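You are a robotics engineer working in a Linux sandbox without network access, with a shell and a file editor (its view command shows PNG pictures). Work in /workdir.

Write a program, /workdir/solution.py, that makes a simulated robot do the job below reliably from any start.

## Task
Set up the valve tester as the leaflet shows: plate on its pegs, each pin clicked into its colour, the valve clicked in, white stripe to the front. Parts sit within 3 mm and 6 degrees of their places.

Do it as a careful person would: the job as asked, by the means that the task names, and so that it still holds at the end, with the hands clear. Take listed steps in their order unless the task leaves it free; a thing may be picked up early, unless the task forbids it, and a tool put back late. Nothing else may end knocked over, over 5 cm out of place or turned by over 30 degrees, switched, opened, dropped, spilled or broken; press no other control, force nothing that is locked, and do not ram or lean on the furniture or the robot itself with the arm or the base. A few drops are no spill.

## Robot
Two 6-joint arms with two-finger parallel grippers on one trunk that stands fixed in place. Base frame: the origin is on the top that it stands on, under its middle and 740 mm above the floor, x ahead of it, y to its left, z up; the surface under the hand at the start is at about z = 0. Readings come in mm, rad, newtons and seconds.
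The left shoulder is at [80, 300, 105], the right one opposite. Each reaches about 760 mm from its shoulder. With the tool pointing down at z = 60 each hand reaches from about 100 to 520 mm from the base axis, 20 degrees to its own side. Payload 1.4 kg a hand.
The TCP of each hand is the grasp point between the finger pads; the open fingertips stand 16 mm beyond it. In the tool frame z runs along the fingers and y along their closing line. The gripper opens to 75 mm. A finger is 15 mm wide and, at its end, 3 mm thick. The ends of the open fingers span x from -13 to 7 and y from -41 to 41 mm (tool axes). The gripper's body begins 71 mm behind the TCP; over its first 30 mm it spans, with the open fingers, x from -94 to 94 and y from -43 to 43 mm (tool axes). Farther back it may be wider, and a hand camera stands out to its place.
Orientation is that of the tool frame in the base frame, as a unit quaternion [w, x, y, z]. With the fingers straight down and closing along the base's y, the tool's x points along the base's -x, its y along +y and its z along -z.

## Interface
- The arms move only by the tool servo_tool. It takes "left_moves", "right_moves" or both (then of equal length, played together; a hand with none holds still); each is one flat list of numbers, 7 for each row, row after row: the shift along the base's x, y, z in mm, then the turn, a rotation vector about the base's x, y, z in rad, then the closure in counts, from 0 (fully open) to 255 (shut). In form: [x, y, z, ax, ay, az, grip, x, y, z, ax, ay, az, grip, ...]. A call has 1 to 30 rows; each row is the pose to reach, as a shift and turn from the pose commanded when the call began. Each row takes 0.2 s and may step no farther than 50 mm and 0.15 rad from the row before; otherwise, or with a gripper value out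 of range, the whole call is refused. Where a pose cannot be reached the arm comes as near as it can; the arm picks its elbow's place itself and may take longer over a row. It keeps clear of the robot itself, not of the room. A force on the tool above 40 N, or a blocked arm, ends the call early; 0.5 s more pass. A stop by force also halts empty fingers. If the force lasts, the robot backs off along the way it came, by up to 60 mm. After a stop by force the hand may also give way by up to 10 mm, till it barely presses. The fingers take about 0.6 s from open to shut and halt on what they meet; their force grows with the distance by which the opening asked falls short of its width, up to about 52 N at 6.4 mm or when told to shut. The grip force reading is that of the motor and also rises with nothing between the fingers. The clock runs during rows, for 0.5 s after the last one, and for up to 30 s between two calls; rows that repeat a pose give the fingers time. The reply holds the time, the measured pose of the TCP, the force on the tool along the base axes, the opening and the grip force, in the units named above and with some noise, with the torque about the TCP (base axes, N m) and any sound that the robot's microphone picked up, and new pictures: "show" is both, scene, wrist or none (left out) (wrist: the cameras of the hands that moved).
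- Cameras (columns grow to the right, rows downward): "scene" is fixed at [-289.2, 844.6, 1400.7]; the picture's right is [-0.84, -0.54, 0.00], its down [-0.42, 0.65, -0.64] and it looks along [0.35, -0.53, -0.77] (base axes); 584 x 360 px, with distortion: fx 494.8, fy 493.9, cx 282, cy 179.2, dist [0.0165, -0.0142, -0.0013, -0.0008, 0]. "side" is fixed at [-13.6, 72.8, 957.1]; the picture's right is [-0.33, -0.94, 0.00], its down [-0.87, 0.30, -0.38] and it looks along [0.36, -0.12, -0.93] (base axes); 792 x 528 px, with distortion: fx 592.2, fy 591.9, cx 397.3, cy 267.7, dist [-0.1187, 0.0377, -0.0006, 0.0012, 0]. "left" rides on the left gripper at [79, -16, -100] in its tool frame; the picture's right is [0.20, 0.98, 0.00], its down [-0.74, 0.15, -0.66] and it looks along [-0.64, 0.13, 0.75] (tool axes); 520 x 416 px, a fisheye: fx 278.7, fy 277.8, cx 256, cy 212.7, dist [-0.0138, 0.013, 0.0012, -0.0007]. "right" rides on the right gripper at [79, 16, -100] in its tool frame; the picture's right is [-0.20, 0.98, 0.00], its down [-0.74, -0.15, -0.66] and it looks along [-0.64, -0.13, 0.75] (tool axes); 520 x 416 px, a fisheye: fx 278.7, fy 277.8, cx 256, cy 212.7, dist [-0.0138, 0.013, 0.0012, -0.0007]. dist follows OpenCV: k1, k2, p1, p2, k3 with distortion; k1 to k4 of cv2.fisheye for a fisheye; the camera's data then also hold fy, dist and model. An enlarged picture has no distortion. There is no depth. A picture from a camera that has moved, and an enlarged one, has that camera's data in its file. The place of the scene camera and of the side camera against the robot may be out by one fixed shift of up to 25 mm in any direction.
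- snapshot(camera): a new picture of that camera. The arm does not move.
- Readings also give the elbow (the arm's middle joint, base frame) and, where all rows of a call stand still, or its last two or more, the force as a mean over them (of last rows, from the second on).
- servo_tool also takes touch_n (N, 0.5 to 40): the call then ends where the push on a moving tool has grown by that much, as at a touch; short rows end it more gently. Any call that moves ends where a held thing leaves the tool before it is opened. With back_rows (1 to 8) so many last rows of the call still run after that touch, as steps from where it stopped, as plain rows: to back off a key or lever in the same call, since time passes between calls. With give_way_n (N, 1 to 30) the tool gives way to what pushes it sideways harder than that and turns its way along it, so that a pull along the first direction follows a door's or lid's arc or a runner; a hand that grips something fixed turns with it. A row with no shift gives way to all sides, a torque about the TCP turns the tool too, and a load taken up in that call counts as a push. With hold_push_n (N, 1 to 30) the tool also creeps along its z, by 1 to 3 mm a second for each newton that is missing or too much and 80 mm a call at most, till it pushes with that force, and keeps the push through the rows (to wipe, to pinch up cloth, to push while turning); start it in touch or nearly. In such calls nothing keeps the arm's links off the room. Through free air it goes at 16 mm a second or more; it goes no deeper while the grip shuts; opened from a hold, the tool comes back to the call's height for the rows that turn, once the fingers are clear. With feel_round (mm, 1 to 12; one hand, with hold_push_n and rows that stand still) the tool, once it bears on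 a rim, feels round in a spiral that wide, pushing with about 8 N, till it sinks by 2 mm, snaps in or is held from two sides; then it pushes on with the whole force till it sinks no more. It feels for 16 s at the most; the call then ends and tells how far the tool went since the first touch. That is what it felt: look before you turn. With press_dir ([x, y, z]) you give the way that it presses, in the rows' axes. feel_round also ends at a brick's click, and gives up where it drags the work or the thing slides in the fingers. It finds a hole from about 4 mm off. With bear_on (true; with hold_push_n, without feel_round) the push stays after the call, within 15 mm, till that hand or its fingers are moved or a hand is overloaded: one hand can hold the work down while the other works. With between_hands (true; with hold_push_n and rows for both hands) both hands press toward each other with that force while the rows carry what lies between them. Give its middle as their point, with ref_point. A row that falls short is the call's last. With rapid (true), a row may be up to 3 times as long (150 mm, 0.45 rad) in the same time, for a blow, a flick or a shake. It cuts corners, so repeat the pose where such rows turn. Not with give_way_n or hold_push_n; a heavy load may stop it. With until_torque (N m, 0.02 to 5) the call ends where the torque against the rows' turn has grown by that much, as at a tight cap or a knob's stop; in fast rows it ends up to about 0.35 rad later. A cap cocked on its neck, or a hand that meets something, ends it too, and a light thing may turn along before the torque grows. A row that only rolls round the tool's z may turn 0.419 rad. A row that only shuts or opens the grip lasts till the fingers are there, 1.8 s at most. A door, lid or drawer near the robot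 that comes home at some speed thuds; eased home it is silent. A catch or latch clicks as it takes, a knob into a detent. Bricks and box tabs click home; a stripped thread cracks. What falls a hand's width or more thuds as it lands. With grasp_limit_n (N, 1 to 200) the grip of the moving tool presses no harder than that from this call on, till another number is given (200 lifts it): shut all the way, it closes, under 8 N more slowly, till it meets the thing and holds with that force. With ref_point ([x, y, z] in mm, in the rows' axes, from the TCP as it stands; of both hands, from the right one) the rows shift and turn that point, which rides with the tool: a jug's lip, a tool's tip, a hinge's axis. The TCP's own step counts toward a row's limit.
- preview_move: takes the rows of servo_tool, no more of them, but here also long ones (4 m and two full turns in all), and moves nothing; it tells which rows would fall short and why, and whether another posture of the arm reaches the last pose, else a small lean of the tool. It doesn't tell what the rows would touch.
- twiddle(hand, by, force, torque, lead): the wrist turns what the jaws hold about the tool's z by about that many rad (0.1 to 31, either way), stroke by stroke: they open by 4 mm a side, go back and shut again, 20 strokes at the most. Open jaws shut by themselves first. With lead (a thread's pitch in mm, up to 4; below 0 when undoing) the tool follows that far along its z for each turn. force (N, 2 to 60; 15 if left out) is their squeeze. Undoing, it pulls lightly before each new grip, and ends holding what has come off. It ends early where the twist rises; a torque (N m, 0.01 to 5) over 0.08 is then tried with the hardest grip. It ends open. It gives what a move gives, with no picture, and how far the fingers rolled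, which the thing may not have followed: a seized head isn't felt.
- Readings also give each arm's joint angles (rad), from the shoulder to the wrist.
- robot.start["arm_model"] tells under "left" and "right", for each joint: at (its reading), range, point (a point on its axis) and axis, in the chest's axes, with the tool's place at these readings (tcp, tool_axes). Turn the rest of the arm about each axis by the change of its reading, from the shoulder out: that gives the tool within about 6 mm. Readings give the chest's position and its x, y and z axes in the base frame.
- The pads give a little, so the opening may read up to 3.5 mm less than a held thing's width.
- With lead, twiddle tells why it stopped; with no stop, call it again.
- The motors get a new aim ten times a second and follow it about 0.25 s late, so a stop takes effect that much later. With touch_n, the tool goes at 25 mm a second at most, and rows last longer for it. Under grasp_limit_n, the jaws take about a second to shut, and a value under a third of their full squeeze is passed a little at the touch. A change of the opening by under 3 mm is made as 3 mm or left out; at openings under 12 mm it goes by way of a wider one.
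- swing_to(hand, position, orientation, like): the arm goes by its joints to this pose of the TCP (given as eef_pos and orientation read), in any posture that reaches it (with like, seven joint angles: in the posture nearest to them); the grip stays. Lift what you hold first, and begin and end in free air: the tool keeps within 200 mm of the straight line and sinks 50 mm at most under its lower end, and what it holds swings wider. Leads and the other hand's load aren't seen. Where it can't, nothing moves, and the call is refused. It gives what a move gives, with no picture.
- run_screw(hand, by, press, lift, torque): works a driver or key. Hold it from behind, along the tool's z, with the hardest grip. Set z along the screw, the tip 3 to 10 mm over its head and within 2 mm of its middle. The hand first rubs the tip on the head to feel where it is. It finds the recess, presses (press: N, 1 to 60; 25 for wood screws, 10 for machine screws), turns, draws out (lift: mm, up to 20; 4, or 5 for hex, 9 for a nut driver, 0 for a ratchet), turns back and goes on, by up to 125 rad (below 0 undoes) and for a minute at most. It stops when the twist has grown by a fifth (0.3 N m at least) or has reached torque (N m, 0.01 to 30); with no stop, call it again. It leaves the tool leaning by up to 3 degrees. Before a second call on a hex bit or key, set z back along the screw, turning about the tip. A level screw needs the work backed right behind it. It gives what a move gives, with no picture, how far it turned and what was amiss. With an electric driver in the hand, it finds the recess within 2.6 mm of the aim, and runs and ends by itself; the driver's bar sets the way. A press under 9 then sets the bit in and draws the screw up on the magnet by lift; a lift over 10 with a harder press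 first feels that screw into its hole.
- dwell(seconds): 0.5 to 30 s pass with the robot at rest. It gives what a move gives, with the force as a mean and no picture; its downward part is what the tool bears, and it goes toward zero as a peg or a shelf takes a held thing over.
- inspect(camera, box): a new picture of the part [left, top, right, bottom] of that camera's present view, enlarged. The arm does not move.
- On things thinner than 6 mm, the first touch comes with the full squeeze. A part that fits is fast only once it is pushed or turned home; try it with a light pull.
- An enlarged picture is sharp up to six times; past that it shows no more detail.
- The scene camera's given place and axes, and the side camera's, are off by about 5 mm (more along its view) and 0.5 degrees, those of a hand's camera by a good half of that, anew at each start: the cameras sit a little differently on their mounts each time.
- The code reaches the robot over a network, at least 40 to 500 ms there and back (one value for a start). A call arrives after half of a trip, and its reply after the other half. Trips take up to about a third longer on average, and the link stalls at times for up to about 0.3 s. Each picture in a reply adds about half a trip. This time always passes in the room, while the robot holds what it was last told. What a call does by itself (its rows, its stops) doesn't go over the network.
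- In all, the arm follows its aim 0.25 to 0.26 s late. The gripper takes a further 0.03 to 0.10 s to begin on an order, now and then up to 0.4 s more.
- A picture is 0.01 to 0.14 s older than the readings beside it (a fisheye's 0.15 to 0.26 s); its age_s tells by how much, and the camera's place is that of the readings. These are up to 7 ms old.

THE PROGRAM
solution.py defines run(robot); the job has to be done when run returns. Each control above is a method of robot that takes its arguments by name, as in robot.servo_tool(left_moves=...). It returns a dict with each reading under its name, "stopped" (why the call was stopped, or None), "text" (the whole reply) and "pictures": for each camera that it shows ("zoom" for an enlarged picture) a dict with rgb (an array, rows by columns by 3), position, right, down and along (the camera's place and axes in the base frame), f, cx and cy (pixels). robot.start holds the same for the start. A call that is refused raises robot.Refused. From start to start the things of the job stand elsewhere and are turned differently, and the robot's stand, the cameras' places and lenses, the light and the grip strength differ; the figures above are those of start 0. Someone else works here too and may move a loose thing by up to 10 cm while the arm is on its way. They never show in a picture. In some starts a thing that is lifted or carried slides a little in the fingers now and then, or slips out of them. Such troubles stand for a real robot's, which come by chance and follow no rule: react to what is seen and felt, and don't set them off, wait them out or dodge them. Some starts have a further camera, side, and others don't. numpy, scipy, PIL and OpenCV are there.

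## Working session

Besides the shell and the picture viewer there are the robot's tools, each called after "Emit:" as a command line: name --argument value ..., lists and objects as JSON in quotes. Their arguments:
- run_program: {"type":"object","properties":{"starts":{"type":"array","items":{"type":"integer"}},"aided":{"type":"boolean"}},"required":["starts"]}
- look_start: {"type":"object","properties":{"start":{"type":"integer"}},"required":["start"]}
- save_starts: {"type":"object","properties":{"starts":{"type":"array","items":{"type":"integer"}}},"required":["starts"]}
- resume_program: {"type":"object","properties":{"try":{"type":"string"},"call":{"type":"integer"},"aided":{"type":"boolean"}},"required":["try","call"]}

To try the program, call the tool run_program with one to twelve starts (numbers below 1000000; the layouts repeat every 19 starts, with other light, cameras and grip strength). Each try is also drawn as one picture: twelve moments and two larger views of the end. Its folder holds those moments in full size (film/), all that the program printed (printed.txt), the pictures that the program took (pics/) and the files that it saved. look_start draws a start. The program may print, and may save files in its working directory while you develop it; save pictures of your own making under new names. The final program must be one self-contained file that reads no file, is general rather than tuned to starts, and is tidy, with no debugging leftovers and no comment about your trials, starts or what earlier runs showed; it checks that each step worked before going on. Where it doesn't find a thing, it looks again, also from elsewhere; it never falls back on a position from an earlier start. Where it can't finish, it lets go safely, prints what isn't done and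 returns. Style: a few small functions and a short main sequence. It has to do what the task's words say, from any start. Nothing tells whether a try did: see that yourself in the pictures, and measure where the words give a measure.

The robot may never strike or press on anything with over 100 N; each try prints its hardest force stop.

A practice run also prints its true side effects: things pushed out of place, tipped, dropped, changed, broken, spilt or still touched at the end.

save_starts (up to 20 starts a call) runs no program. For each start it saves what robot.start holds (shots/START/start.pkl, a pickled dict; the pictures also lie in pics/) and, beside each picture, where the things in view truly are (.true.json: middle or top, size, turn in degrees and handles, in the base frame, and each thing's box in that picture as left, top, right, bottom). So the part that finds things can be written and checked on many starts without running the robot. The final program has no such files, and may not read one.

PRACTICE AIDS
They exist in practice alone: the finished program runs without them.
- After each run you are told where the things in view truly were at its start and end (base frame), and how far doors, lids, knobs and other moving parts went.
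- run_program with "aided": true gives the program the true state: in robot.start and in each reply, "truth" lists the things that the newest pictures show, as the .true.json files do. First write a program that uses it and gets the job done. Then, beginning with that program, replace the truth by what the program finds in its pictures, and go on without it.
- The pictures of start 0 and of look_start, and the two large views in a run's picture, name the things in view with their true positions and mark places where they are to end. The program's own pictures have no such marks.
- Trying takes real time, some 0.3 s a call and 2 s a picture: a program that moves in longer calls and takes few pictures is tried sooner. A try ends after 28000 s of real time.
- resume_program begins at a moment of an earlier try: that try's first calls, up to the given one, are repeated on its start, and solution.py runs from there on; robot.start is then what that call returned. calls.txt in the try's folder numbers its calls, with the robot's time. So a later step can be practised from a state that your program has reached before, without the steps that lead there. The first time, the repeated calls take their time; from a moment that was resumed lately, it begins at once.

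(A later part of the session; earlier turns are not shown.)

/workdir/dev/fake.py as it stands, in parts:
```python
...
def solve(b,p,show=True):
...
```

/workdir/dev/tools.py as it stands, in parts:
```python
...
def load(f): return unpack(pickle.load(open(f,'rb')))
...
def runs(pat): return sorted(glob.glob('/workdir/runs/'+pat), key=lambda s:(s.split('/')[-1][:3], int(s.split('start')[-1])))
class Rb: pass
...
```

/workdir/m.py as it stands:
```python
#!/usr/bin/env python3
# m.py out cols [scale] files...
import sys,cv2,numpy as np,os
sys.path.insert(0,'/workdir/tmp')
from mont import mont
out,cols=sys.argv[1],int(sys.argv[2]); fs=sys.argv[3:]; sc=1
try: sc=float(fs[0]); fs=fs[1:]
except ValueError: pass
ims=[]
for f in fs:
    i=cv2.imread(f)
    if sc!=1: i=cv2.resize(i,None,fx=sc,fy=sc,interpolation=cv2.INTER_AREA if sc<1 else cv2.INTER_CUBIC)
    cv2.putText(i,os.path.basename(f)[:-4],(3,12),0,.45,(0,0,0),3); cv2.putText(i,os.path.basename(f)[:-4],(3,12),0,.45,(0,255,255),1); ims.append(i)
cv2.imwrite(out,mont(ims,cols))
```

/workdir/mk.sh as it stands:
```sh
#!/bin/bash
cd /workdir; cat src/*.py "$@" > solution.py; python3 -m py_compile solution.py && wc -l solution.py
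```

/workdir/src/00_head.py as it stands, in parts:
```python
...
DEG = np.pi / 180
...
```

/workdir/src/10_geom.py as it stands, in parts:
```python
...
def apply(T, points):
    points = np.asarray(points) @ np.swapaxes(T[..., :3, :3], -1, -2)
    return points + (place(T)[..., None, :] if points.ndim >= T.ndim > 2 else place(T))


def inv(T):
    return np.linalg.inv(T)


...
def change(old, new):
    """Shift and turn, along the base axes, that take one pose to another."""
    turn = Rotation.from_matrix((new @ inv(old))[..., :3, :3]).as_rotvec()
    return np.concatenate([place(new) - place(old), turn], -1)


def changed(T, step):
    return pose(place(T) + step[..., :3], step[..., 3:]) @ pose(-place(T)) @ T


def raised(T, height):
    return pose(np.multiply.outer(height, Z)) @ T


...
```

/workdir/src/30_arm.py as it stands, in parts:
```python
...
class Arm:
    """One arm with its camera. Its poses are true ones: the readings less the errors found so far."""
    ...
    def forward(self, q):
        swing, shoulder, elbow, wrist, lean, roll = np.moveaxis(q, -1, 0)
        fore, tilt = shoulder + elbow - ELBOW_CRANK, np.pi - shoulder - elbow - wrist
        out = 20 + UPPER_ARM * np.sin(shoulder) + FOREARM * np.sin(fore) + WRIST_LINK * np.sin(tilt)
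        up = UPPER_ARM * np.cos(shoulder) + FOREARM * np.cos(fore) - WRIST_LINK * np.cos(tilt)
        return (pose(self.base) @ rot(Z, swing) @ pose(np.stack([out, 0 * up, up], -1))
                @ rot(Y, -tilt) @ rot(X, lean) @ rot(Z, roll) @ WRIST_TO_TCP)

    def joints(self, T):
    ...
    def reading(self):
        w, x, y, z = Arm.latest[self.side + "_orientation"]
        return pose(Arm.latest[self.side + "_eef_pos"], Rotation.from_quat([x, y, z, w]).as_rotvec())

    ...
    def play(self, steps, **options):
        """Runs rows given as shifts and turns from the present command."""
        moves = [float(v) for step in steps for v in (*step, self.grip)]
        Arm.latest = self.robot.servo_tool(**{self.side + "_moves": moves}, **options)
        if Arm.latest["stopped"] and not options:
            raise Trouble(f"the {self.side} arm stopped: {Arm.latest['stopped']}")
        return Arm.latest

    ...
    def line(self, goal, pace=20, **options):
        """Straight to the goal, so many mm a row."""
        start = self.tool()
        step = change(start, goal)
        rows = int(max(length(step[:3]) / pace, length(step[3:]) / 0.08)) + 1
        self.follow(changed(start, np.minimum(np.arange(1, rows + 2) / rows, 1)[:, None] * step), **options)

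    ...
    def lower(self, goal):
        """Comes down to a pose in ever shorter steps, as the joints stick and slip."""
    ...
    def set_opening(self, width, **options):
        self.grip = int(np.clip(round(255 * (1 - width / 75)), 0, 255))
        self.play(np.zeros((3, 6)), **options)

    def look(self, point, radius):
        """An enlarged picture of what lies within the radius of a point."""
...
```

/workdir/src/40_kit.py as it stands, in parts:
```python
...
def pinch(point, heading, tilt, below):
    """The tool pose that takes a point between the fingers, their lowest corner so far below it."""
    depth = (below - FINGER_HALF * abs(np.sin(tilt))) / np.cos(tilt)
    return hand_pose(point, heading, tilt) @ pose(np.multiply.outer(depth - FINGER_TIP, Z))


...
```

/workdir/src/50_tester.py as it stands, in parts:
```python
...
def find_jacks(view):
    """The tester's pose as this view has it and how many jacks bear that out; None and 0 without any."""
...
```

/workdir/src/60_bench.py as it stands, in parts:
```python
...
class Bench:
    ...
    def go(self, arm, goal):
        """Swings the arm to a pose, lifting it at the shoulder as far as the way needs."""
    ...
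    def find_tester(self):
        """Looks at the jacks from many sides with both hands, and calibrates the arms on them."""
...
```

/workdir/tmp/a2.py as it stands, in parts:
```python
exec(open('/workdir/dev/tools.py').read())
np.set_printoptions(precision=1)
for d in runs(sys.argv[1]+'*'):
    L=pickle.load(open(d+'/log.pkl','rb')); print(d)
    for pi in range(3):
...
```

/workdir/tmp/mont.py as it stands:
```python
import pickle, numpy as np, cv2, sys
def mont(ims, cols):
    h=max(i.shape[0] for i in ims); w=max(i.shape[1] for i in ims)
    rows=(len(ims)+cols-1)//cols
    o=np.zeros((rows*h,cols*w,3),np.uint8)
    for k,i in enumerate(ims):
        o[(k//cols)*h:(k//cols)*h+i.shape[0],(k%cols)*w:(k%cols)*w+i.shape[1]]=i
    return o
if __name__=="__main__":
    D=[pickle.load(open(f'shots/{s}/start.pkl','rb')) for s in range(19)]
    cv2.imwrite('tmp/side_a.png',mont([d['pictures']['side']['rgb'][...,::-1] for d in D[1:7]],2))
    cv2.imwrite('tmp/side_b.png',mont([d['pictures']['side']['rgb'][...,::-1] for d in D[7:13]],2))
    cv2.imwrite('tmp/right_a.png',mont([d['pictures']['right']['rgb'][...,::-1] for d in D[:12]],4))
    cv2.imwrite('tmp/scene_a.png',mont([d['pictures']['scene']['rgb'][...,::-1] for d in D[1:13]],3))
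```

```bash
cd /workdir; sed -n '/===== plate/,/===== yellow/p' runs/012_start5/out.txt | grep -v "fit measure" | cut -c1-210 | head -90; tail -25 runs/012_start5/out.txt | cut -c1-220
```

```text
[41 85s] ===== plate
[45 98s]   seen plate v18 0.85 [319.9 269.5  10.9] z-axis [  0.  -1. 100.] hd -73
[45 98s] survey (30, 250) 4.3s cups []
[49 111s]   seen plate v20 0.79 [319.7 270.   10.6] z-axis [  1.  -1. 100.] hd -73
[49 111s] plan plate 0.2s left tool z [  1. -33. -94.] x [ -4.  94. -33.] grip [-2.8  0.8 22.1] rest None
[49 111s] -- pick
   [51 118s] l n3 [0. 0. 0.] {'grasp_limit_n': 200} pos [301.3 276.9  70.4] F [-0.8 -0.6  0.7] w 34.4  
[55 121s]   fit pick [22] 0.91 moved [ 0.6 -1.9  0.5 -0.1 -0.8 -0. ]
[57 123s]   fit pick [23] 0.89 moved [-0.6 -1.3 -0.1 -0.   0.  -0.2]
   [60 128s] l n3 [0. 0. 0.]  pos [302.4 276.3  31.1] F [0.2 0.2 1.9] w 14.6  
[61 130s] -- insert
[69 147s]      off [ 0.4  1.6 17.7  0.5  0.4  0.7]
[69 147s] -- line_up
[72 149s]      off [ 0.9 -1.9 13.7  0.1  0.2  0.7]
[76 154s]      off [ 0.5  3.1 11.8  0.  -0.4 -0.2]
[81 160s]      off [-2.1  0.1 13.1 -0.   0.1  0. ]
[85 165s]      off [-0.1 -1.  13.1 -0.2 -0.3  0.3]
[89 170s]      off [ 1.  -0.5 13.9  0.2  0.4 -0.3]
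[92 174s]      off [-0.2  0.7 12.9  0.4  0.2 -0.2]
   [93 178s] l n10 [0. 0. 0.] {'hold_push_n': 4, 'press_dir': [0, 0, -1]} pos [277.9  35.9 115.5] F [ 4.1 -4.2  6.5] w 14.6  
[95 178s]      off [ 0.2  0.1 -0.2  0.1  0.1 -0.1]
   [96 182s] l n10 [0. 0. 0.] {'hold_push_n': 4, 'press_dir': [0, 0, -1]} pos [277.8  35.9 115.3] F [ 3.1 -4.4  7.6] w 14.6  
[98 182s]      off [-0.1  0.2 -0.1  0.1  0.1 -0.1]
[98 182s] -- let_go
   [99 184s] l n3 [0. 0. 0.]  pos [278.6  33.5 113.4] F [ 0.1 -0.9  2.5] w 34.8  
[102 187s]   fit insert ['l42 0.30 [-0.6 -1.5 -0.3]', 'r43 0.36 [-0.3  0.4 -1.1]'] 0.86 moved [ 0.4  0.1 -0.2  0.1  0.  -0. ]
[102 187s] inserted [ 0.3  0.2 -0.3  0.2  0.1 -0.1]
[102 187s] ===== blue pin
[107 199s]   seen blue pin v44 0.43 [ 306.2 -234.6   30.7] z-axis [ -0.   0. 100.] hd 0
[107 199s]   seen red pin v44 0.55 [ 257.  -208.6   31.6] z-axis [ -0.  -0. 100.] hd -0
[107 199s]   seen yellow pin v44 0.64 [ 306.9 -184.6   31.3] z-axis [ -0.   0. 100.] hd 0
[107 199s]   seen green pin v44 0.62 [ 257.4 -158.6   31. ] z-axis [ -0.   0. 100.] hd -0
[107 199s]   seen black pin v44 0.43 [ 256.8 -259.    31.4] z-axis [ -0.   0. 100.] hd -0
[107 199s]   seen valve v44 0.61 [ 383.8 -206.    28.4] z-axis [  0.   0. 100.] hd 27
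[107 199s] survey (30, -250) 5.6s cups []
[111 212s]   seen blue pin v46 0.49 [ 305.8 -233.3   32. ] z-axis [ -0.   0. 100.] hd -0
[111 212s] plan blue pin 2.2s right tool z [ 42.  -0. -91.] x [-91.  -0. -42.] grip [-3.7  0.  20. ] rest None
[111 212s] -- pick
   [113 220s] r n3 [0. 0. 0.] {'grasp_limit_n': 200} pos [ 285.  -235.6   87.2] F [-1.3 -0.1  1.5] w 20.6  
[116 223s]   fit pick [48] 0.46 moved [-0.1  0.7 -0.1 -0.   0.   0. ]
[120 227s]   fit pick [49] 0.44 moved [ 0.   1.1 -0.1 -0.   0.  -0. ]
   [123 232s] r n3 [0. 0. 0.]  pos [ 287.4 -232.6   46.9] F [ 0.8 -1.1  3.5] w 11.0  
[124 234s] -- insert
[131 248s]      off [-1.5 -0.5 28.1 -1.3 -1.3  0.2]
[131 248s] -- line_up
[134 250s]      off [-1.   0.7 18.6 -1.5 -1.2  0.2]
[137 253s]      off [ 0.6  1.1 21.7  0.2  0.3  0.1]
[141 258s]      off [-0.3 -0.7 21.4 -0.4 -0.4  0.1]
   [142 261s] r n10 [0. 0. 0.] {'hold_push_n': 4, 'press_dir': [0, 0, -1]} pos [252.3  45.4 128.7] F [4.7 6.1 6.3] w 11.0  
[144 261s]      off [-0.1 -0.3 11.9  0.1 -1.1 -0. ]
   [145 265s] r n10 [0. 0. 0.] {'hold_push_n': 4, 'press_dir': [0, 0, -1]} pos [251.2  45.8 123. ] F [2.3 2.8 6.4] w 11.0  
[147 265s]      off [-0.7 -0.1  6.2  0.9 -1.3  0. ]
   [148 268s] r n10 [0. 0. 0.] {'hold_push_n': 8, 'press_dir': [0, 0, -1]} pos [251.4  45.5 122.1] F [1.7 2.6 8.9] w 11.0  
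[150 268s]      off [-0.5 -0.4  5.5  1.1 -2.1  0. ]
   [151 272s] r n10 [0. 0. 0.] {'hold_push_n': 12, 'press_dir': [0, 0, -1]} pos [251.4  44.9 121. ] F [ 0.8  1.4 14.1] w 11.0  
[153 272s]      off [-0.3 -0.8  4.6  2.2 -2.9 -0. ]
   [154 275s] r n10 [0. 0. 0.] {'hold_push_n': 16, 'press_dir': [0, 0, -1]} pos [250.7  45.3 119.7] F [-2.2 -1.7 16.5] w 11.0  
[156 275s]      off [-0.7 -0.5  3.   3.  -3.3  0. ]
   [157 279s] r n10 [0. 0. 0.] {'hold_push_n': 22, 'press_dir': [0, 0, -1]} pos [251.1  45.6 117.8] F [-4.  -6.5 19.8] w 11.0  
[159 279s]      off [-0.7  0.   0.8  4.  -3.9  0. ]
[159 279s] -- let_go
   [160 281s] r n3 [0. 0. 0.]  pos [252.5  49.3 109.6] F [-3.3 -6.  17.3] w 21.8  
[163 283s]   fit insert ['l70 0.57 [0.8 1.  0.4]', 'r71 0.79 [-0.7  0.7 -0.3]'] 0.10 moved [ 0.4 -0.8 -0.7  0.3  0.2  0. ]
[163 283s] inserted [-0.3 -0.7  0.1  4.4 -3.8  0. ]
[163 283s] ===== red pin
[168 297s]   seen red pin v72 0.61 [ 256.5 -208.9   31.3] z-axis [  0.   0. 100.] hd 0
[168 297s]   seen yellow pin v72 0.65 [ 306.7 -184.2   30.6] z-axis [ -0.   0. 100.] hd 0
[168 297s]   seen green pin v72 0.62 [ 257.  -158.8   30.6] z-axis [ -0.   0. 100.] hd -0
[168 297s]   seen black pin v72 0.54 [ 256.5 -258.9   31.4] z-axis [  0.   0. 100.] hd 0
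[168 297s]   seen valve v72 0.66 [ 387.  -204.8   26.4] z-axis [  1.   1. 100.] hd 24
[168 297s] survey (30, -250) 4.2s cups []
[172 313s]   seen red pin v74 0.59 [ 255.9 -208.4   32.6] z-axis [ -0.   0. 100.] hd 0
[172 313s] plan red pin 1.5s right tool z [ 42.  -0. -91.] x [-91.  -0. -42.] grip [-3.7  0.  20. ] rest None
[172 313s] -- pick
   [174 319s] r n3 [0. 0. 0.] {'grasp_limit_n': 200} pos [ 234.5 -217.5   86. ] F [-0.6  2.3  1.8] w 22.0  
[177 322s]   fit pick [76] 0.62 moved [-0.9  1.1 -0.4 -0.  -0.   0. ]
[180 325s]   fit pick [77] 0.56 moved [ 1.3  0.5 -0.3 -0.  -0.   0. ]
   [183 330s] r n3 [0. 0. 0.]  pos [ 238.3 -211.8   47.1] F [-1.8  0.1  1.6] w 11.0  
[184 332s] -- insert
[190 344s]      off [-0.4 -1.5 34.3  0.7  1.9 -0. ]
[190 344s] -- line_up
[193 346s]      off [ 0.8  2.  19.1  0.1  0.5  0.1]
[196 350s]      off [-1.4 -0.9 21.  -0.4  1.   0.2]
[200 354s]      off [ 0.4  0.6 21.2  0.  -0.1  0.1]
   [201 357s] r n10 [0. 0. 0.] {'hold_push_n': 4, 'press_dir': [0, 0, -1]} pos [302.2  74.2 133.7] F [3.8 4.2 6.8] w 11.0  
[203 357s]      off [ 0.1  1.  19.   1.  -0.5  0.1]
[204 360s] -- line_up
[209 364s]      off [-0.3  0.7 23.   0.   0.1  0.1]
   [210 367s] r n10 [0. 0. 0.] {'hold_push_n': 4, 'press_dir': [0, 0, -1]} pos [300.7  74.6 127.2] F [2.8 4.2 6.3] w 11.0  
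[212 367s]      off [-0.8  0.5 11.9 -0.   0.9  0.3]
    insert(bench, arm, part)
    ~~~~~~^^^^^^^^^^^^^^^^^^
  File "solution.py", line 1034, in g
    t = _time.process_time(); r = f(*a, **k); _S['cpu'] = _time.process_time() - t
                                  ~^^^^^^^^^
  File "solution.py", line 1034, in g
    t = _time.process_time(); r = f(*a, **k); _S['cpu'] = _time.process_time() - t
                                  ~^^^^^^^^^
  File "solution.py", line 985, in insert
    let_go(arm)
    ~~~~~~^^^^^
  File "solution.py", line 1034, in g
    t = _time.process_time(); r = f(*a, **k); _S['cpu'] = _time.process_time() - t
                                  ~^^^^^^^^^
  File "solution.py", line 923, in let_go
    arm.set_opening(arm.width() + part.opening - part.thickness + 2)
    ~~~~~~~~~~~~~~~^^^^^^^^^^^^^^^^^^^^^^^^^^^^^^^^^^^^^^^^^^^^^^^^^
  File "solution.py", line 419, in set_opening
    self.play(np.zeros((3, 6)), **options)
    ~~~~~~~~~^^^^^^^^^^^^^^^^^^^^^^^^^^^^^
  File "solution.py", line 371, in play
    raise Trouble(f"the {self.side} arm stopped: {Arm.latest['stopped']}")
<run_path>.Trouble: the right arm stopped: stopped in row 1 (right hand): the force on the tool passed its limit at 40 N (the readings are from after the stop); the commanded pose is now the measured one

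[345 580s] end; pictures 151 cpu 68
```

View /workdir/runs/012_start5/film.png

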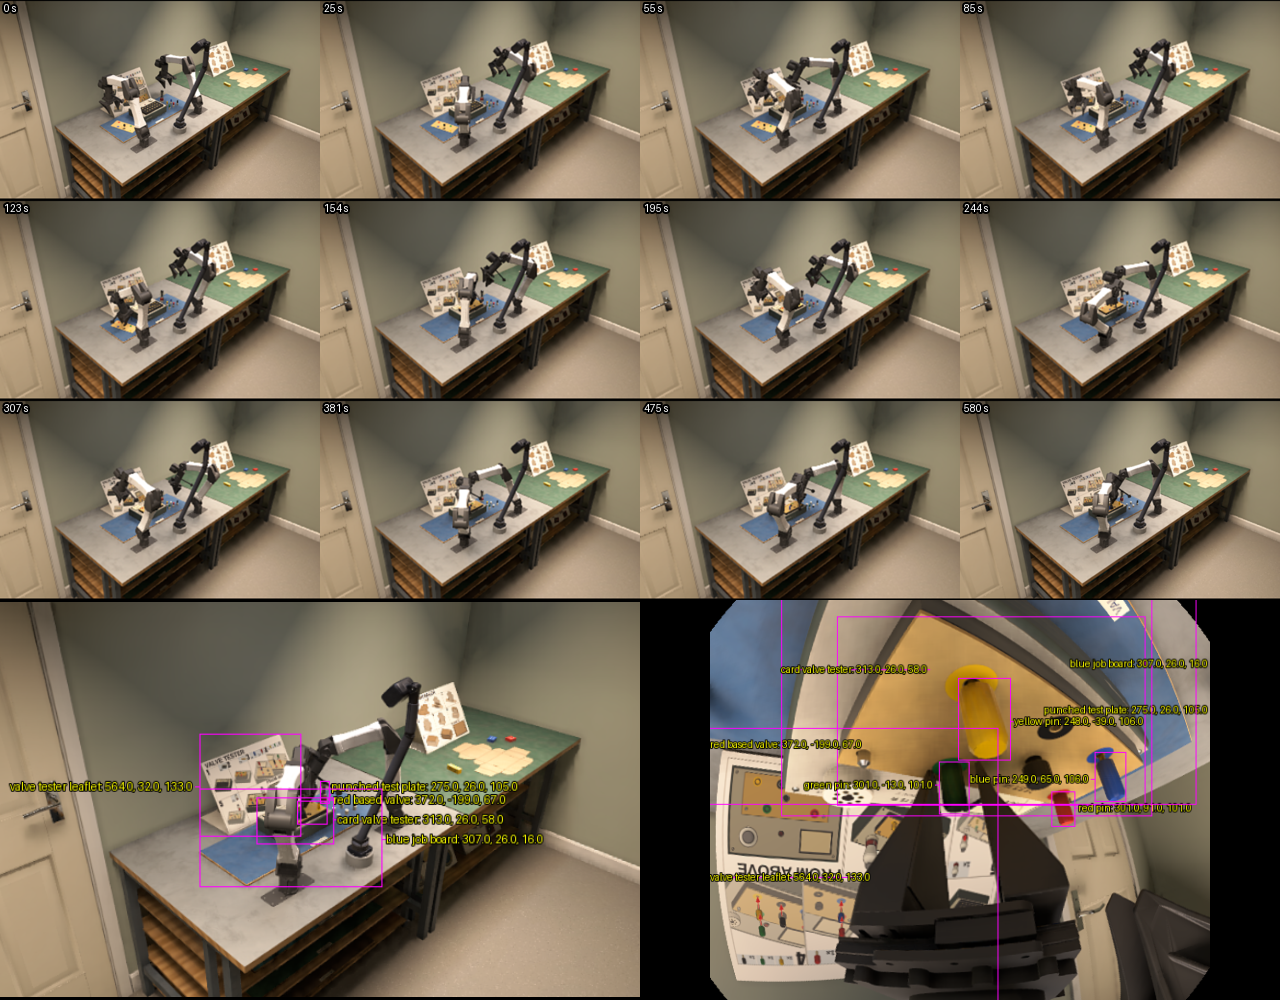

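```bash
cd /workdir; sed -n '/===== red/,$p' runs/012_start5/out.txt | grep -E "hold_push|off|=====|insert|sound|TROUBLE" | grep -v "File\|insert(\|-- ins" | sed "s/, 'press_dir': \[0, 0, -1\]//; s/n10 \[0. 0. 0.\]//" | cut -c1-170 | sed -n '8,200p'; grep -E "=====|TROUBLE|off|push" runs/012_start8/out.txt | tail -22| cut -c1-150; ./m.py tmp/a.png 4 0.7 runs/012_start5/o0{60,61,62,63,68,69,70,71}.jpg
```

```text
[209 364s]      off [-0.3  0.7 23.   0.   0.1  0.1]
   [210 367s] r  {'hold_push_n': 4} pos [300.7  74.6 127.2] F [2.8 4.2 6.3] w 11.0  
[212 367s]      off [-0.8  0.5 11.9 -0.   0.9  0.3]
   [213 370s] r  {'hold_push_n': 4} pos [300.5  74.6 122.5] F [3.  3.7 7.1] w 11.0  
[215 370s]      off [-0.5  0.2  6.6  0.2  0.9  0.3]
   [216 374s] r  {'hold_push_n': 8} pos [300.3  74.2 120.6] F [1.6 3.7 8.3] w 11.0  
[218 374s]      off [-0.9  0.4  5.5  0.9  0.2  0.2]
   [219 377s] r  {'hold_push_n': 12} pos [300.   74.2 119.3] F [ 0.   1.9 11.8] w 11.0  
[221 377s]      off [-1.7  0.5  5.1  1.4 -0.8  0.2]
   [222 381s] r  {'hold_push_n': 16} pos [299.8  73.7 117.6] F [ 0.2 -0.3 16.2] w 11.0  
[224 381s]      off [-2.   0.6  4.4  2.3 -1.5  0.2]
   [225 384s] r  {'hold_push_n': 22} pos [300.6  75.  112. ] F [-3.9 -4.9 18.6] w 11.0  {'heard': 'snap'}
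[227 384s]      off [-0.9  2.2 -0.8  3.3 -2.1  0.1]
[231 389s]   fit insert ['l102 0.34 [ 0.2  0.4 -0. ]', 'r103 0.45 [ 0.2 -0.   0.2]'] 0.30 moved [-1.5  1.2 -0.1 -0.4 -0.5 -0. ]
[231 389s] inserted [-2.4  3.4 -0.9  2.9 -2.5  0. ]
[231 389s] ===== yellow pin
[262 454s]      off [ 0.9 -1.5 30.9 -0.1  1.1  0.2]
[265 456s]      off [-1.7  1.7 20.2  0.4  1.4  0.5]
[269 460s]      off [-0.9  0.6 23.1  0.4  0.3  0.2]
   [270 464s] r  {'hold_push_n': 4} pos [247.8 -53.2 125.7] F [3.2 1.1 7.5] w 11.0  
[272 464s]      off [-0.5  0.1 11.6  0.7 -0.   0.1]
   [273 467s] r  {'hold_push_n': 4} pos [248.4 -53.3 120.6] F [1.9 1.8 6.7] w 11.0  
[275 467s]      off [-0.2 -0.1  6.4  0.6 -0.3  0. ]
   [276 471s] r  {'hold_push_n': 8} pos [248.  -53.4 118.9] F [ 2.3  0.  10.8] w 11.0  
[278 471s]      off [-0.3 -0.3  4.9  1.1 -0.6 -0. ]
   [279 474s] r  {'hold_push_n': 12} pos [247.6 -53.6 117.6] F [ 1.3 -1.  13.3] w 11.0  
[281 474s]      off [-0.3 -0.5  4.2  1.7 -1.1 -0.1]
   [282 478s] r  {'hold_push_n': 16} pos [247.6 -53.8 116.9] F [-1.9 -2.1 17.9] w 11.0  
[284 478s]      off [-0.5 -0.5  4.   2.3 -1.8 -0.2]
   [285 481s] r  {'hold_push_n': 22} pos [247.4 -53.6 114.3] F [-2.3 -4.1 22.9] w 11.0  
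[287 481s]      off [-0.5 -0.2  2.1  3.3 -2.1 -0.5]
[291 486s]   fit insert ['l128 0.68 [0.9 0.4 0.7]', 'r129 0.68 [-1.   0.8  0.9]'] 0.46 moved [-0.1  0.5  0.4  0.3  0.8  0.1]
[291 486s] inserted [-0.6  0.3  2.6  3.6 -1.2 -0.5]
[291 486s] ===== green pin
[322 554s]      off [-1.6  0.7 29.1 -0.7 -1.2 -0.2]
[326 557s]      off [-0.7 -0.1 20.9 -0.1  0.1  0. ]
   [327 561s] r  {'hold_push_n': 4} pos [300.7 -28.9 123.6] F [1.8 1.9 5.3] w 11.2  
[329 561s]      off [-1.6  1.5  9.2  0.4  0.4  0.3]
   [330 564s] r  {'hold_push_n': 4} pos [300.6 -28.6 120.1] F [1.9 2.6 7.3] w 11.2  
[332 564s]      off [-2.1  2.1  5.5  0.5  0.3  0.3]
   [333 568s] r  {'hold_push_n': 8} pos [300.5 -28.7 118.2] F [ 1.1  2.1 10.5] w 11.2  
[335 568s]      off [-2.1  2.1  4.2  0.7 -0.1  0.3]
   [336 571s] r  {'hold_push_n': 12} pos [300.3 -29.  116.9] F [-0.1  0.5 14.8] w 11.2  
[338 571s]      off [-2.2  1.8  2.9  1.4 -0.9  0.3]
   [339 575s] r  {'hold_push_n': 16} pos [300.3 -28.7 112.3] F [-0.9 -1.7 17. ] w 11.2  {'heard': 'snap'}
[341 575s]      off [-2.1  1.7 -1.2  1.9 -1.2  0.3]
   [342 578s] r  {'hold_push_n': 22} pos [300.5 -28.3 111.1] F [-4.8 -2.9 22.8] w 11.2  
[344 578s]      off [-1.4  2.3 -1.7  3.3 -1.7  0.3]
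[345 580s] TROUBLE the right arm stopped: stopped in row 1 (right hand): the force on the tool passed its limit at 40 N (the readings are from after the stop); the comman
   [75 150s] l n10 [0. 0. 0.] {'hold_push_n': 4, 'press_dir': [0, 0, -1]} pos [324.6 -14.1 112.5] F [ 1.9 -4.5  7.4] w 14.8  
[77 150s]      off [ 0.9 -0.1 -0.3  0.3  0.3 -0.1]
[81 155s] ===== blue pin
[109 216s]      off [ 0.9  0.9 29.7 -0.4  0.6 -0.1]
[112 218s]      off [-0.3  0.8 17.9 -0.9  0.5  0.1]
   [113 221s] r n10 [0. 0. 0.] {'hold_push_n': 4, 'press_dir': [0, 0, -1]} pos [302.   14.3 139.6] F [3.1 2.9 7.1] w 11.0  
[115 221s]      off [-0.   0.7 17.3 -0.4 -0.1 -0. ]
[120 226s]      off [-1.  -0.9 19.7 -0.8  0.1  0.1]
[124 230s]      off [-0.8  1.3 20.9  0.2 -0.   0.2]
[128 235s]      off [-0.9 -0.2 21.5 -0.2 -0.3  0.1]
   [129 238s] r n10 [0. 0. 0.] {'hold_push_n': 4, 'press_dir': [0, 0, -1]} pos [302.7  11.7 139.4] F [3.2 2.4 6.3] w 11.0  
[131 238s]      off [-0.2 -0.4 16.9  0.4 -0.8 -0. ]
[136 243s]      off [-0.3 -1.1 22.3 -0.3  0.5  0.2]
   [137 247s] r n10 [0. 0. 0.] {'hold_push_n': 4, 'press_dir': [0, 0, -1]} pos [302.5  11.3 139. ] F [2.1 2.7 9.2] w 11.0  
[139 247s]      off [-0.3 -0.9 17.   0.2  0.5  0.2]
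[144 252s]      off [ 0.3 -0.8 23.1 -0.3 -0.1  0.1]
   [145 255s] r n10 [0. 0. 0.] {'hold_push_n': 4, 'press_dir': [0, 0, -1]} pos [302.5  12.2 139.4] F [2.6 1.6 7.8] w 11.0  
[147 255s]      off [ 0.6 -1.2 17.5 -0.4 -0.9 -0. ]
[152 260s]      off [-0.5 -0.3 20.5 -0.6 -0.9 -0.1]
   [153 264s] r n10 [0. 0. 0.] {'hold_push_n': 4, 'press_dir': [0, 0, -1]} pos [301.5  13.3 139.1] F [2.7 2.  7.5] w 11.0  
[155 264s]      off [-0.2 -0.  17.1 -0.3 -1.7 -0.1]
[156 267s] TROUBLE the blue pin does not find its way in
```

View /workdir/tmp/a.png

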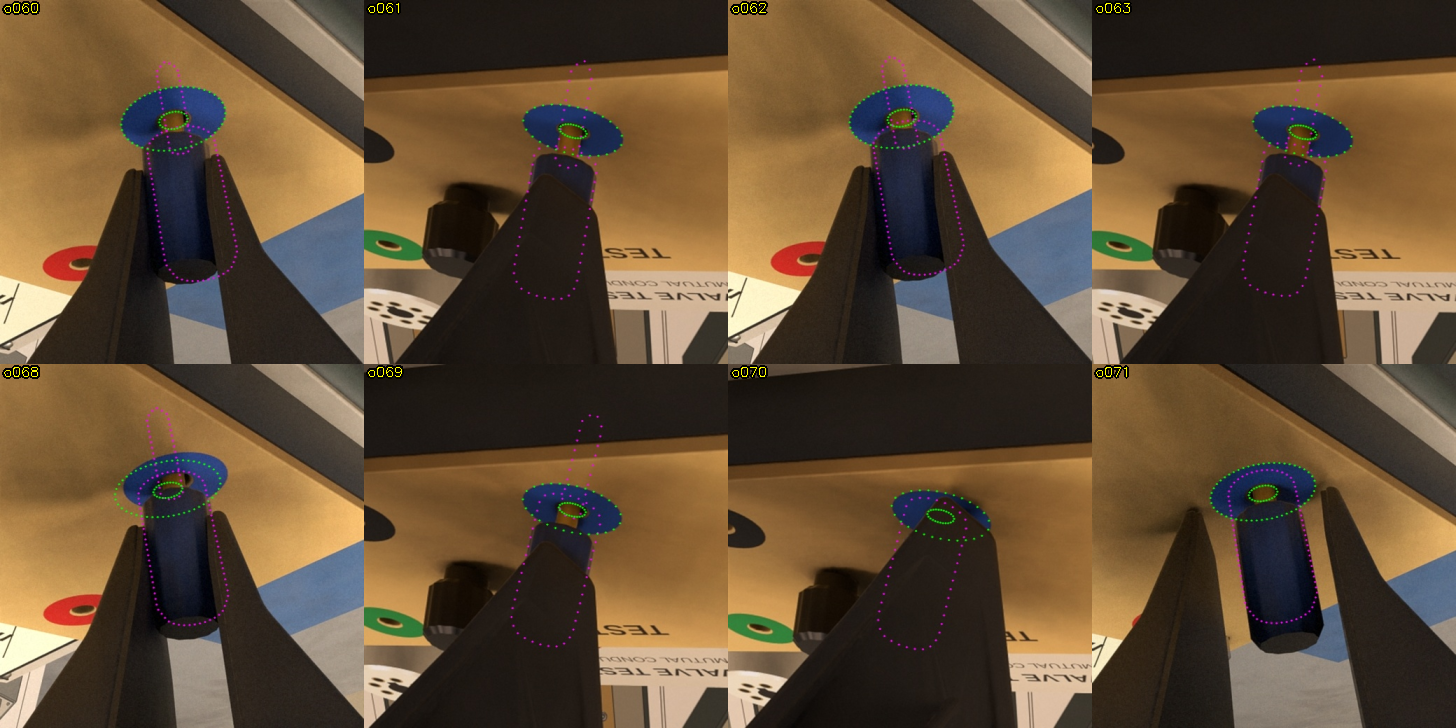

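```bash
cd /workdir; cat > tmp/a3.py <<'EOF'
exec(open('/workdir/dev/tools.py').read())
rb=Rb(); rb.start=pickle.load(open('/workdir/runs/012_start5/start.pkl','rb')); arm=Arm(rb,'right')
def jac(q): return change(arm.forward(q),arm.forward(q+1e-5*np.eye(6))).T/1e-5*np.array([1e-3]*3+[1]*3)[:,None]
for d in runs('010*'):
    L=pickle.load(open(d+'/log.pkl','rb'))[5:]
    A=[];b=[]
    for l in L:
        qr=l['qr']; q=np.array([qr[0],qr[1]+.003,qr[3]-.004,qr[4],l['q'][4],l['q'][5]])
        M=np.linalg.inv(jac(l['q']).T)[:3]
        A.append(np.c_[M*(q-l['qc']),M]); b.append(l['keys']['right_mean force'] if 'right_mean force' in l['keys'] else l['F'])
    A=np.vstack(A); b=np.hstack(b); x=np.linalg.lstsq(A,b,rcond=1e-6)[0]; print(x[:6], (A@x-b).std(), b.std())
EOF
python3 tmp/a3.py; ls runs/012_start8/o0*|tail -12; ./m.py tmp/a.png 4 0.7 $(ls runs/012_start8/o0*|tail -8)
```

```text
[ 21.44  36.33  25.34  -2.81 -24.33   7.25] 1.3902617792513585 1.706967177780447
[ 29.79  38.38  37.02 -13.03 -17.27   7.55] 1.2736222428687394 1.7044270781054944
[21.27 36.49 40.97 -8.88 -9.35  6.37] 1.1883182869016757 1.6458060393762006
runs/012_start8/o054.jpg
runs/012_start8/o055.jpg
runs/012_start8/o056.jpg
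runs/012_start8/o057.jpg
runs/012_start8/o058.jpg
runs/012_start8/o059.jpg
runs/012_start8/o060.jpg
runs/012_start8/o061.jpg
runs/012_start8/o062.jpg
runs/012_start8/o063.jpg
runs/012_start8/o064.jpg
runs/012_start8/o065.jpg
```

View /workdir/tmp/a.png

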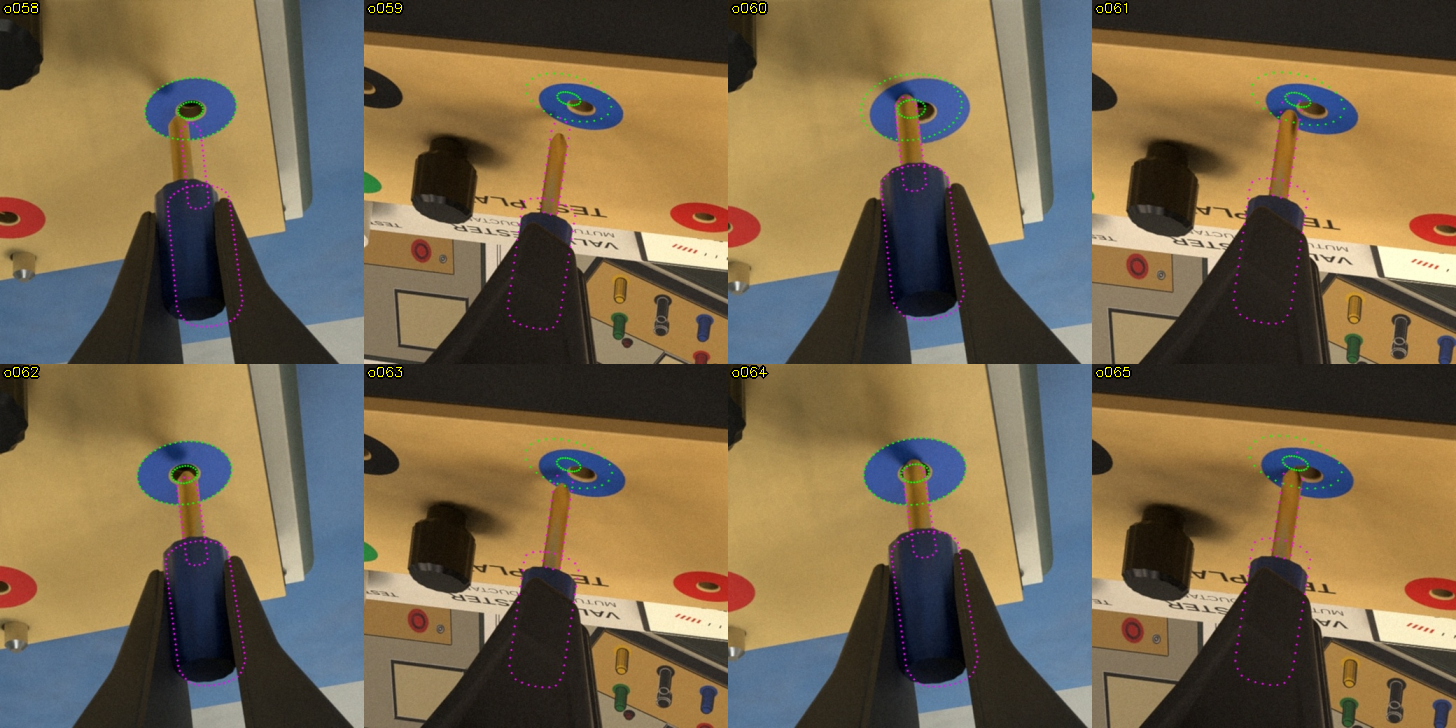

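```bash
cd /workdir; cat > dev/e8.py <<'EOF'

import pickle
def run(robot):
    b = Bench(robot); log = []; arm = b.arms[1]
    b.find_tester()
    arm.set_opening(0)
    for pi, (hd, tilt) in enumerate(((45, 25), (0, 35), (80, 45))):
        G = pinch(apply(b.tester, (-13, -26, 0)), hd * DEG, tilt * DEG, -2)
        b.go(arm, raised(G, 25)); arm.lower(G)
        C = arm.reading(); C0 = C
        for step in [(0, 0, 0), (0, 0, -5), (0, 0, -5), (0, 0, -5), (0, 0, -5), (0, 0, -5), (0, 0, -4), (0, 4, 0), (0, 4, 0), (0, -12, 0), (0, -4, 0), (0, 8, 0), (0, 0, 10), (0, 0, 10), (0, 0, 10)]:
            step = np.r_[step, 0, 0, 0]; r = arm.play([step / 2, step, step, step], rapid=False); C = changed(C, step)
            v = arm.look(apply(b.tester, (0, 0, 0)), 100); seen, n = find_jacks(v)
            log.append(dict(pi=pi, qc=arm.joints(C), q=v.joints, F=r.get('right_mean force', r['right_ft_force']), tq=r['right_torque'], tool=v.tool, true=None if seen is None else b.tester @ inv(seen) @ v.tool, n=n, stopped=r['stopped']))
            if r['stopped']: break
        arm.line(raised(G, 30))
    pickle.dump(log, open('log.pkl', 'wb'))
EOF
./mk.sh dev/e8.py
```

```text
1029 solution.py
```

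Emit:
run_program --starts '[5,8]'

```text
start 5: the program ran to its end; ended at 178 s after 135 calls; force stops 0; side effects: none; picture: runs/013_start5/film.png
truly, at the start (base frame, mm): punched test plate middle [305.0, 271.0, 21.0], turned -162.0 degrees; red pin middle [242.0, -205.0, 34.0], turned -90.0 degrees; blue pin middle [292.0, -230.0, 34.0], turned -90.0 degrees; black pin middle [242.0, -255.0, 34.0], turned -90.0 degrees; green pin middle [242.0, -155.0, 34.0], turned -90.0 degrees; yellow pin middle [292.0, -180.0, 34.0], turned -90.0 degrees; red based valve middle [372.0, -200.0, 67.0], turned -65.0 degrees; card valve tester middle [312.0, 25.0, 58.0], turned -90.0 degrees; blue job board middle [307.0, 25.0, 16.0], turned -90.0 degrees; valve tester leaflet middle [564.0, 32.0, 133.0], turned -88.0 degrees
truly, at the end (base frame, mm): punched test plate middle [305.0, 271.0, 21.0], turned -162.0 degrees; red pin middle [242.0, -205.0, 34.0], turned -90.0 degrees; blue pin middle [292.0, -230.0, 34.0], turned -90.0 degrees; black pin middle [242.0, -255.0, 34.0], turned -90.0 degrees; green pin middle [242.0, -155.0, 34.0], turned -90.0 degrees; yellow pin middle [292.0, -180.0, 34.0], turned -90.0 degrees; red based valve middle [372.0, -200.0, 67.0], turned -65.0 degrees; card valve tester middle [312.0, 25.0, 58.0], turned -90.0 degrees; blue job board middle [307.0, 25.0, 16.0], turned -90.0 degrees; valve tester leaflet middle [564.0, 32.0, 133.0], turned -88.0 degrees

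start 8: the program ran to its end; ended at 178 s after 138 calls; force stops 0; side effects: none; picture: runs/013_start8/film.png
truly, at the start (base frame, mm): punched test plate middle [357.0, 237.0, 21.0], turned -86.0 degrees; red pin middle [292.0, -255.0, 34.0], turned -90.0 degrees; blue pin middle [342.0, -280.0, 34.0], turned -90.0 degrees; black pin middle [292.0, -305.0, 34.0], turned -90.0 degrees; green pin middle [292.0, -205.0, 34.0], turned -90.0 degrees; yellow pin middle [342.0, -230.0, 34.0], turned -90.0 degrees; red based valve middle [422.0, -250.0, 67.0], turned -65.0 degrees; card valve tester middle [362.0, -25.0, 58.0], turned -90.0 degrees; blue job board middle [357.0, -25.0, 16.0], turned -90.0 degrees; valve tester leaflet middle [610.0, -25.0, 133.0], turned -90.0 degrees
truly, at the end (base frame, mm): punched test plate middle [357.0, 237.0, 21.0], turned -86.0 degrees; red pin middle [292.0, -255.0, 34.0], turned -90.0 degrees; blue pin middle [342.0, -280.0, 34.0], turned -90.0 degrees; black pin middle [292.0, -305.0, 34.0], turned -90.0 degrees; green pin middle [292.0, -205.0, 34.0], turned -90.0 degrees; yellow pin middle [342.0, -230.0, 34.0], turned -90.0 degrees; red based valve middle [422.0, -250.0, 67.0], turned -65.0 degrees; card valve tester middle [363.0, -25.0, 58.0], turned -90.0 degrees; blue job board middle [357.0, -25.0, 16.0], turned -90.0 degrees; valve tester leaflet middle [610.0, -25.0, 133.0], turned -90.0 degrees
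```

```bash
cd /workdir; cat > tmp/a3.py <<'EOF'
exec(open('/workdir/dev/tools.py').read())
np.set_printoptions(precision=1)
rb=Rb(); rb.start=pickle.load(open('/workdir/runs/012_start5/start.pkl','rb')); arm=Arm(rb,'right')
def jac(q): return change(arm.forward(q),arm.forward(q+1e-5*np.eye(6))).T/1e-5*np.array([1e-3]*3+[1]*3)[:,None]
for d in runs('013*'):
    L=pickle.load(open(d+'/log.pkl','rb'))
    for pi in range(3):
        S=[l for l in L if l['pi']==pi]
        tau=np.array([jac(l['q']).T@np.r_[l['F'],l['tq']] for l in S]); lead=np.array([l['q']-l['qc'] for l in S])
        print(d[-6:],pi,'K',np.array([np.polyfit(lead[:,j],tau[:,j],1)[0] for j in range(6)]),'range',np.ptp(lead,axis=0)*1000)
        ok=[i for i,l in enumerate(S) if l['n']>=10]
        if len(ok)>4:
            flex=np.array([arm.joints(S[i]['true'])-arm.joints(S[i]['tool']) for i in ok])
            print('    flex/lead',np.array([np.polyfit(lead[ok,j],flex[:,j],1)[0] for j in range(6)]).round(2).tolist(),len(ok))
        if d.endswith('5') and pi==0:
            for l,t,e in zip(S,tau,lead): print(np.array(l['F']),t,e*1000,change(S[0]['tool'],l['tool'])*[1,1,1,57,57,57],l['n'],change(l['tool'],l['true'])*[1,1,1,57,57,57] if l['n'] else '')
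EOF
python3 tmp/a3.py
```

```text
start5 0 K [ 70.9  61.3  96.5 -11.9  -5.5  21.1] range [12.7 62.7 64.8 78.9 17.5 18.9]
    flex/lead [0.45, 0.07, 0.03, 0.02, 0.4, 0.13] 15
[0.1 1.8 1.6] [ 0.2 -0.5 -0.8 -0.4  0.1 -0.1] [ 2.1  0.  -1.6  4.2 -0.3 -2.6] [ 0.  0.  0. -0.  0.  0.] 12 [  0.  -26.7  -0.2  -0.    0.    0.1]
[1.  3.5 6.8] [ 0.3 -2.1 -2.8 -1.   0.1 -0.1] [  1.7  -1.8 -18.8  22.9   0.1  -1.8] [ 0.1 -0.  -0.2  0.  -0.   0. ] 12 [ -0.  -26.6  -0.1  -0.    0.    0.1]
[0.6 3.4 9.1] [ 0.4 -2.8 -3.4 -1.   0.1 -0.1] [  2.3  -8.2 -30.5  35.7   0.3  -2.2] [-0.1  0.2 -0.2  0.3 -0.2  0.1] 12 [  0.1 -26.9  -0.1  -0.    0.    0. ]
[-2.3  0.3  9.5] [ 0.6 -3.  -2.5 -0.1  0.2 -0.1] [  1.3 -20.6 -32.7  38.9   2.    0.4] [ 0.  -0.  -0.6  0.8 -0.5  0.2] 12 [ -0.1 -26.9   0.3   0.1   0.    0.1]
[-0.4  0.9 13.6] [ 0.2 -4.3 -4.1 -0.7  0.  -0.1] [  1.6 -27.6 -43.7  52.3   2.1   0. ] [-0.1  0.  -0.6  1.  -0.6  0.2] 12 [  0.  -27.    0.4   0.1   0.    0.1]
[-1.7 -0.6 15.8] [ 0.3 -5.  -4.3 -0.4  0.1 -0.1] [  1.4 -35.2 -52.8  63.2   2.2   0. ] [-0.   0.1 -0.9  1.3 -0.8  0.2] 12 [ -0.1 -27.1   0.7   0.1   0.    0.1]
[-2.7 -1.9 16.2] [ 0.3 -5.1 -4.  -0.1  0.1 -0.1] [  1.9 -47.4 -52.9  62.6   2.1  -0.7] [ 0.1  0.6 -0.8  1.9 -1.2  0.1] 12 [  0.  -27.2   0.5   0.2  -0.    0.1]
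[-4.1 -5.6 13.7] [ 0.1 -4.4 -2.3  1.   0.   0.1] [ -3.  -59.7 -38.8  60.3   4.3   5.3] [-0.5  1.  -0.9  1.9 -1.2  0.2] 12 [  0.7 -27.6   0.6   0.2   0.    0. ]
[-4.3 -7.7 12.6] [-0.3 -4.1 -1.5  1.4 -0.1  0.1] [ -6.2 -62.7 -33.2  57.6   5.7  11.2] [-0.1  3.7 -1.3  1.9 -1.3  0.4] 12 [  1.6 -28.3   1.    0.2  -0.   -0.1]
[-2.7  0.1 15.8] [ 0.7 -5.1 -4.5 -0.5  0.3 -0.1] [  5.1 -45.5 -48.6  35.2   5.4  -2.5] [ 1.8  1.8 -1.1  3.  -1.8  0.3] 12 [ -0.4 -26.7   0.8   0.3   0.    0.2]
[-2.1  1.  14.9] [ 0.7 -4.8 -4.5 -0.8  0.3 -0.2] [  6.5 -42.2 -49.7  24.2  12.6  -7.6] [ 2.1  1.2 -1.3  3.6 -1.7  0.3] 12 [ -0.6 -26.3   0.9   0.4   0.1   0.2]
[-5.  -7.1 11.6] [-0.  -3.9 -1.4  1.3  0.   0. ] [ -5.7 -61.2 -28.4  21.2  17.2   5.1] [ 2.3  2.9 -1.3  3.6 -1.7  0.4] 12 [ -0.1 -27.    0.9   0.4   0.1   0.1]
[-4.5 -7.2  5.2] [-0.1 -1.8  0.5  1.6 -0.   0.1] [ -3.4 -39.4 -18.3   4.4  16.8   4.8] [ 2.1  3.9 -0.7  2.9 -1.2  0.5] 12 [  0.6 -27.4   0.4   0.3   0.1  -0. ]
[-3.2 -5.  -0.1] [-0.  -0.1  1.5  1.3 -0.   0.1] [ -4.6 -22.7  -1.  -15.6  17.    5.4] [ 2.4  3.6 -0.5  2.3 -0.8  0.5] 12 [  0.3 -27.1   0.2   0.2   0.1   0. ]
[-2.6 -4.5 -2.5] [-0.1  0.7  2.   1.3 -0.   0.1] [ -4.5  -9.8  11.9 -10.8  16.    5.5] [-0.1 -0.   0.9  0.9  0.2  0.4] 12 [  0.5 -27.2  -0.    0.1   0.1  -0. ]
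start5 1 K [ 63.5  56.4 115.1 -19.4   6.3  26.7] range [21.4 58.  62.1 71.1 45.7 15.3]
    flex/lead [0.21, 0.1, 0.01, 0.03, 0.03, 0.16] 15
start5 2 K [ 3.8 46.4 81.2  3.3  3.   3.2] range [ 14.8  29.9  48.9 106.2  17.   18.4]
start8 0 K [ 79.4  63.2  99.2 -12.8  -2.9  11.4] range [16.  69.3 68.2 76.8 22.9 22.1]
    flex/lead [0.62, 0.07, 0.04, 0.04, 0.29, 0.1] 15
start8 1 K [ 90.4  60.1  97.6 -14.9  13.   25.6] range [19.3 62.7 59.4 77.8 30.8 20. ]
    flex/lead [0.12, 0.08, 0.03, 0.03, 0.09, 0.1] 15
start8 2 K [23.9 75.9 89.8 10.7  0.7  3.4] range [10.  30.6 47.2 97.7 44.9 16.6]
```

```bash
cd /workdir; cat > tmp/a4.py <<'EOF'
exec(open('/workdir/dev/tools.py').read())
np.set_printoptions(precision=1)
rb=Rb(); rb.start=pickle.load(open('/workdir/runs/012_start5/start.pkl','rb')); arm=Arm(rb,'right')
def jac(q): return change(arm.forward(q),arm.forward(q+1e-5*np.eye(6))).T/1e-5*np.array([1e-3]*3+[1]*3)[:,None]
A=[];b=[]
for d in runs('013*'):
    L=pickle.load(open(d+'/log.pkl','rb'))
    for pi in range(3):
        S=[l for l in L if l['pi']==pi]
        W=np.array([np.linalg.solve(jac(l['q']).T,np.array([80,80,80,10,10,10])*(l['q']-l['qc'])) for l in S]); M=np.array([np.r_[l['F'],l['tq']] for l in S])
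        # point-force estimate
        P=np.array([np.linalg.lstsq(jac(l['q']).T[:,:3]/np.array([80,80,80,10,10,10])[:,None],(l['q']-l['qc']),rcond=None)[0] for l in S])
        if d.endswith('5'):
            for i in (2,4,6,8,10): print(pi,i,'model',W[i]-W[0],'point',P[i]-P[0],'read',M[i]-M[0])
EOF
python3 tmp/a4.py
```

```text
0 2 model [ 4.   6.   9.9 -2.   1.4 -0. ] point [-1.3 -1.8  5.2] read [ 0.4  1.6  7.4 -0.1 -0.1  0. ]
0 4 model [ 3.2  4.5 14.8 -2.1  1.5 -0. ] point [-2.4 -3.3 10.1] read [-0.5 -0.9 11.9 -0.1 -0.1  0. ]
0 6 model [ 1.3  1.9 18.5 -1.7  1.3 -0. ] point [-3.4 -4.6 14.5] read [-2.8 -3.7 14.5 -0.1 -0.1 -0. ]
0 8 model [-2.9 -8.4 13.   0.9 -0.1  0.2] point [-3.3 -4.6 14.5] read [-4.4 -9.4 11.   0.  -0.   0.1]
0 10 model [ 0.5  2.7 15.9 -1.5  1.  -0. ] point [-2.9 -3.  12.6] read [-2.2 -0.7 13.2 -0.1 -0.1 -0. ]
1 2 model [ 2.6  9.2  9.7 -2.4  1.5 -1.1] point [-1.8 -1.1  4.2] read [-0.1  3.9  7.3  0.   0.1  0. ]
1 4 model [-1.5  6.6 12.3 -2.   0.8 -1. ] point [-2.6 -2.   8.6] read [-2.   1.9 11.7  0.   0.1 -0.1]
1 6 model [-2.8  6.  16.1 -2.   0.8 -1. ] point [-3.8 -2.7 12.5] read [-3.1  1.1 14.3  0.   0.  -0. ]
1 8 model [-5.9 -8.6  9.2  1.4 -0.9  0.7] point [-3.2 -2.8 12.4] read [-4.2 -6.3 10.3  0.1 -0.  -0. ]
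1 10 model [-6.1  1.3 11.3 -0.5 -0.5 -0.3] point [-2.8 -1.6 11.5] read [-5.   1.8 12.  -0.  -0.1 -0.1]
2 2 model [-0.8  0.1  1.8 -0.1 -0.2 -0.1] point [ 0.3 -0.4  1.7] read [-0.   0.1  2.5 -0.1  0.   0. ]
2 4 model [-1.3  0.4  3.3 -0.  -0.3 -0.3] point [ 0.7 -0.3  3.3] read [-0.8 -0.9  3.8 -0.1 -0.  -0. ]
2 6 model [-1.1  0.8  4.9 -0.1 -0.3 -0.3] point [ 0.9 -0.2  4.8] read [-0.7 -0.3  5.1 -0.1 -0.1 -0.1]
2 8 model [-3.8 -3.7  1.3  1.4 -1.  -0.5] point [1.1 1.1 4.2] read [-3.8 -3.7  1.9  0.1 -0.2  0.1]
2 10 model [ 2.6  6.7  2.8 -0.7  0.2 -0.1] point [2.3 3.9 1.4] read [ 0.9  2.6  3.5  0.  -0.2 -0. ]
```

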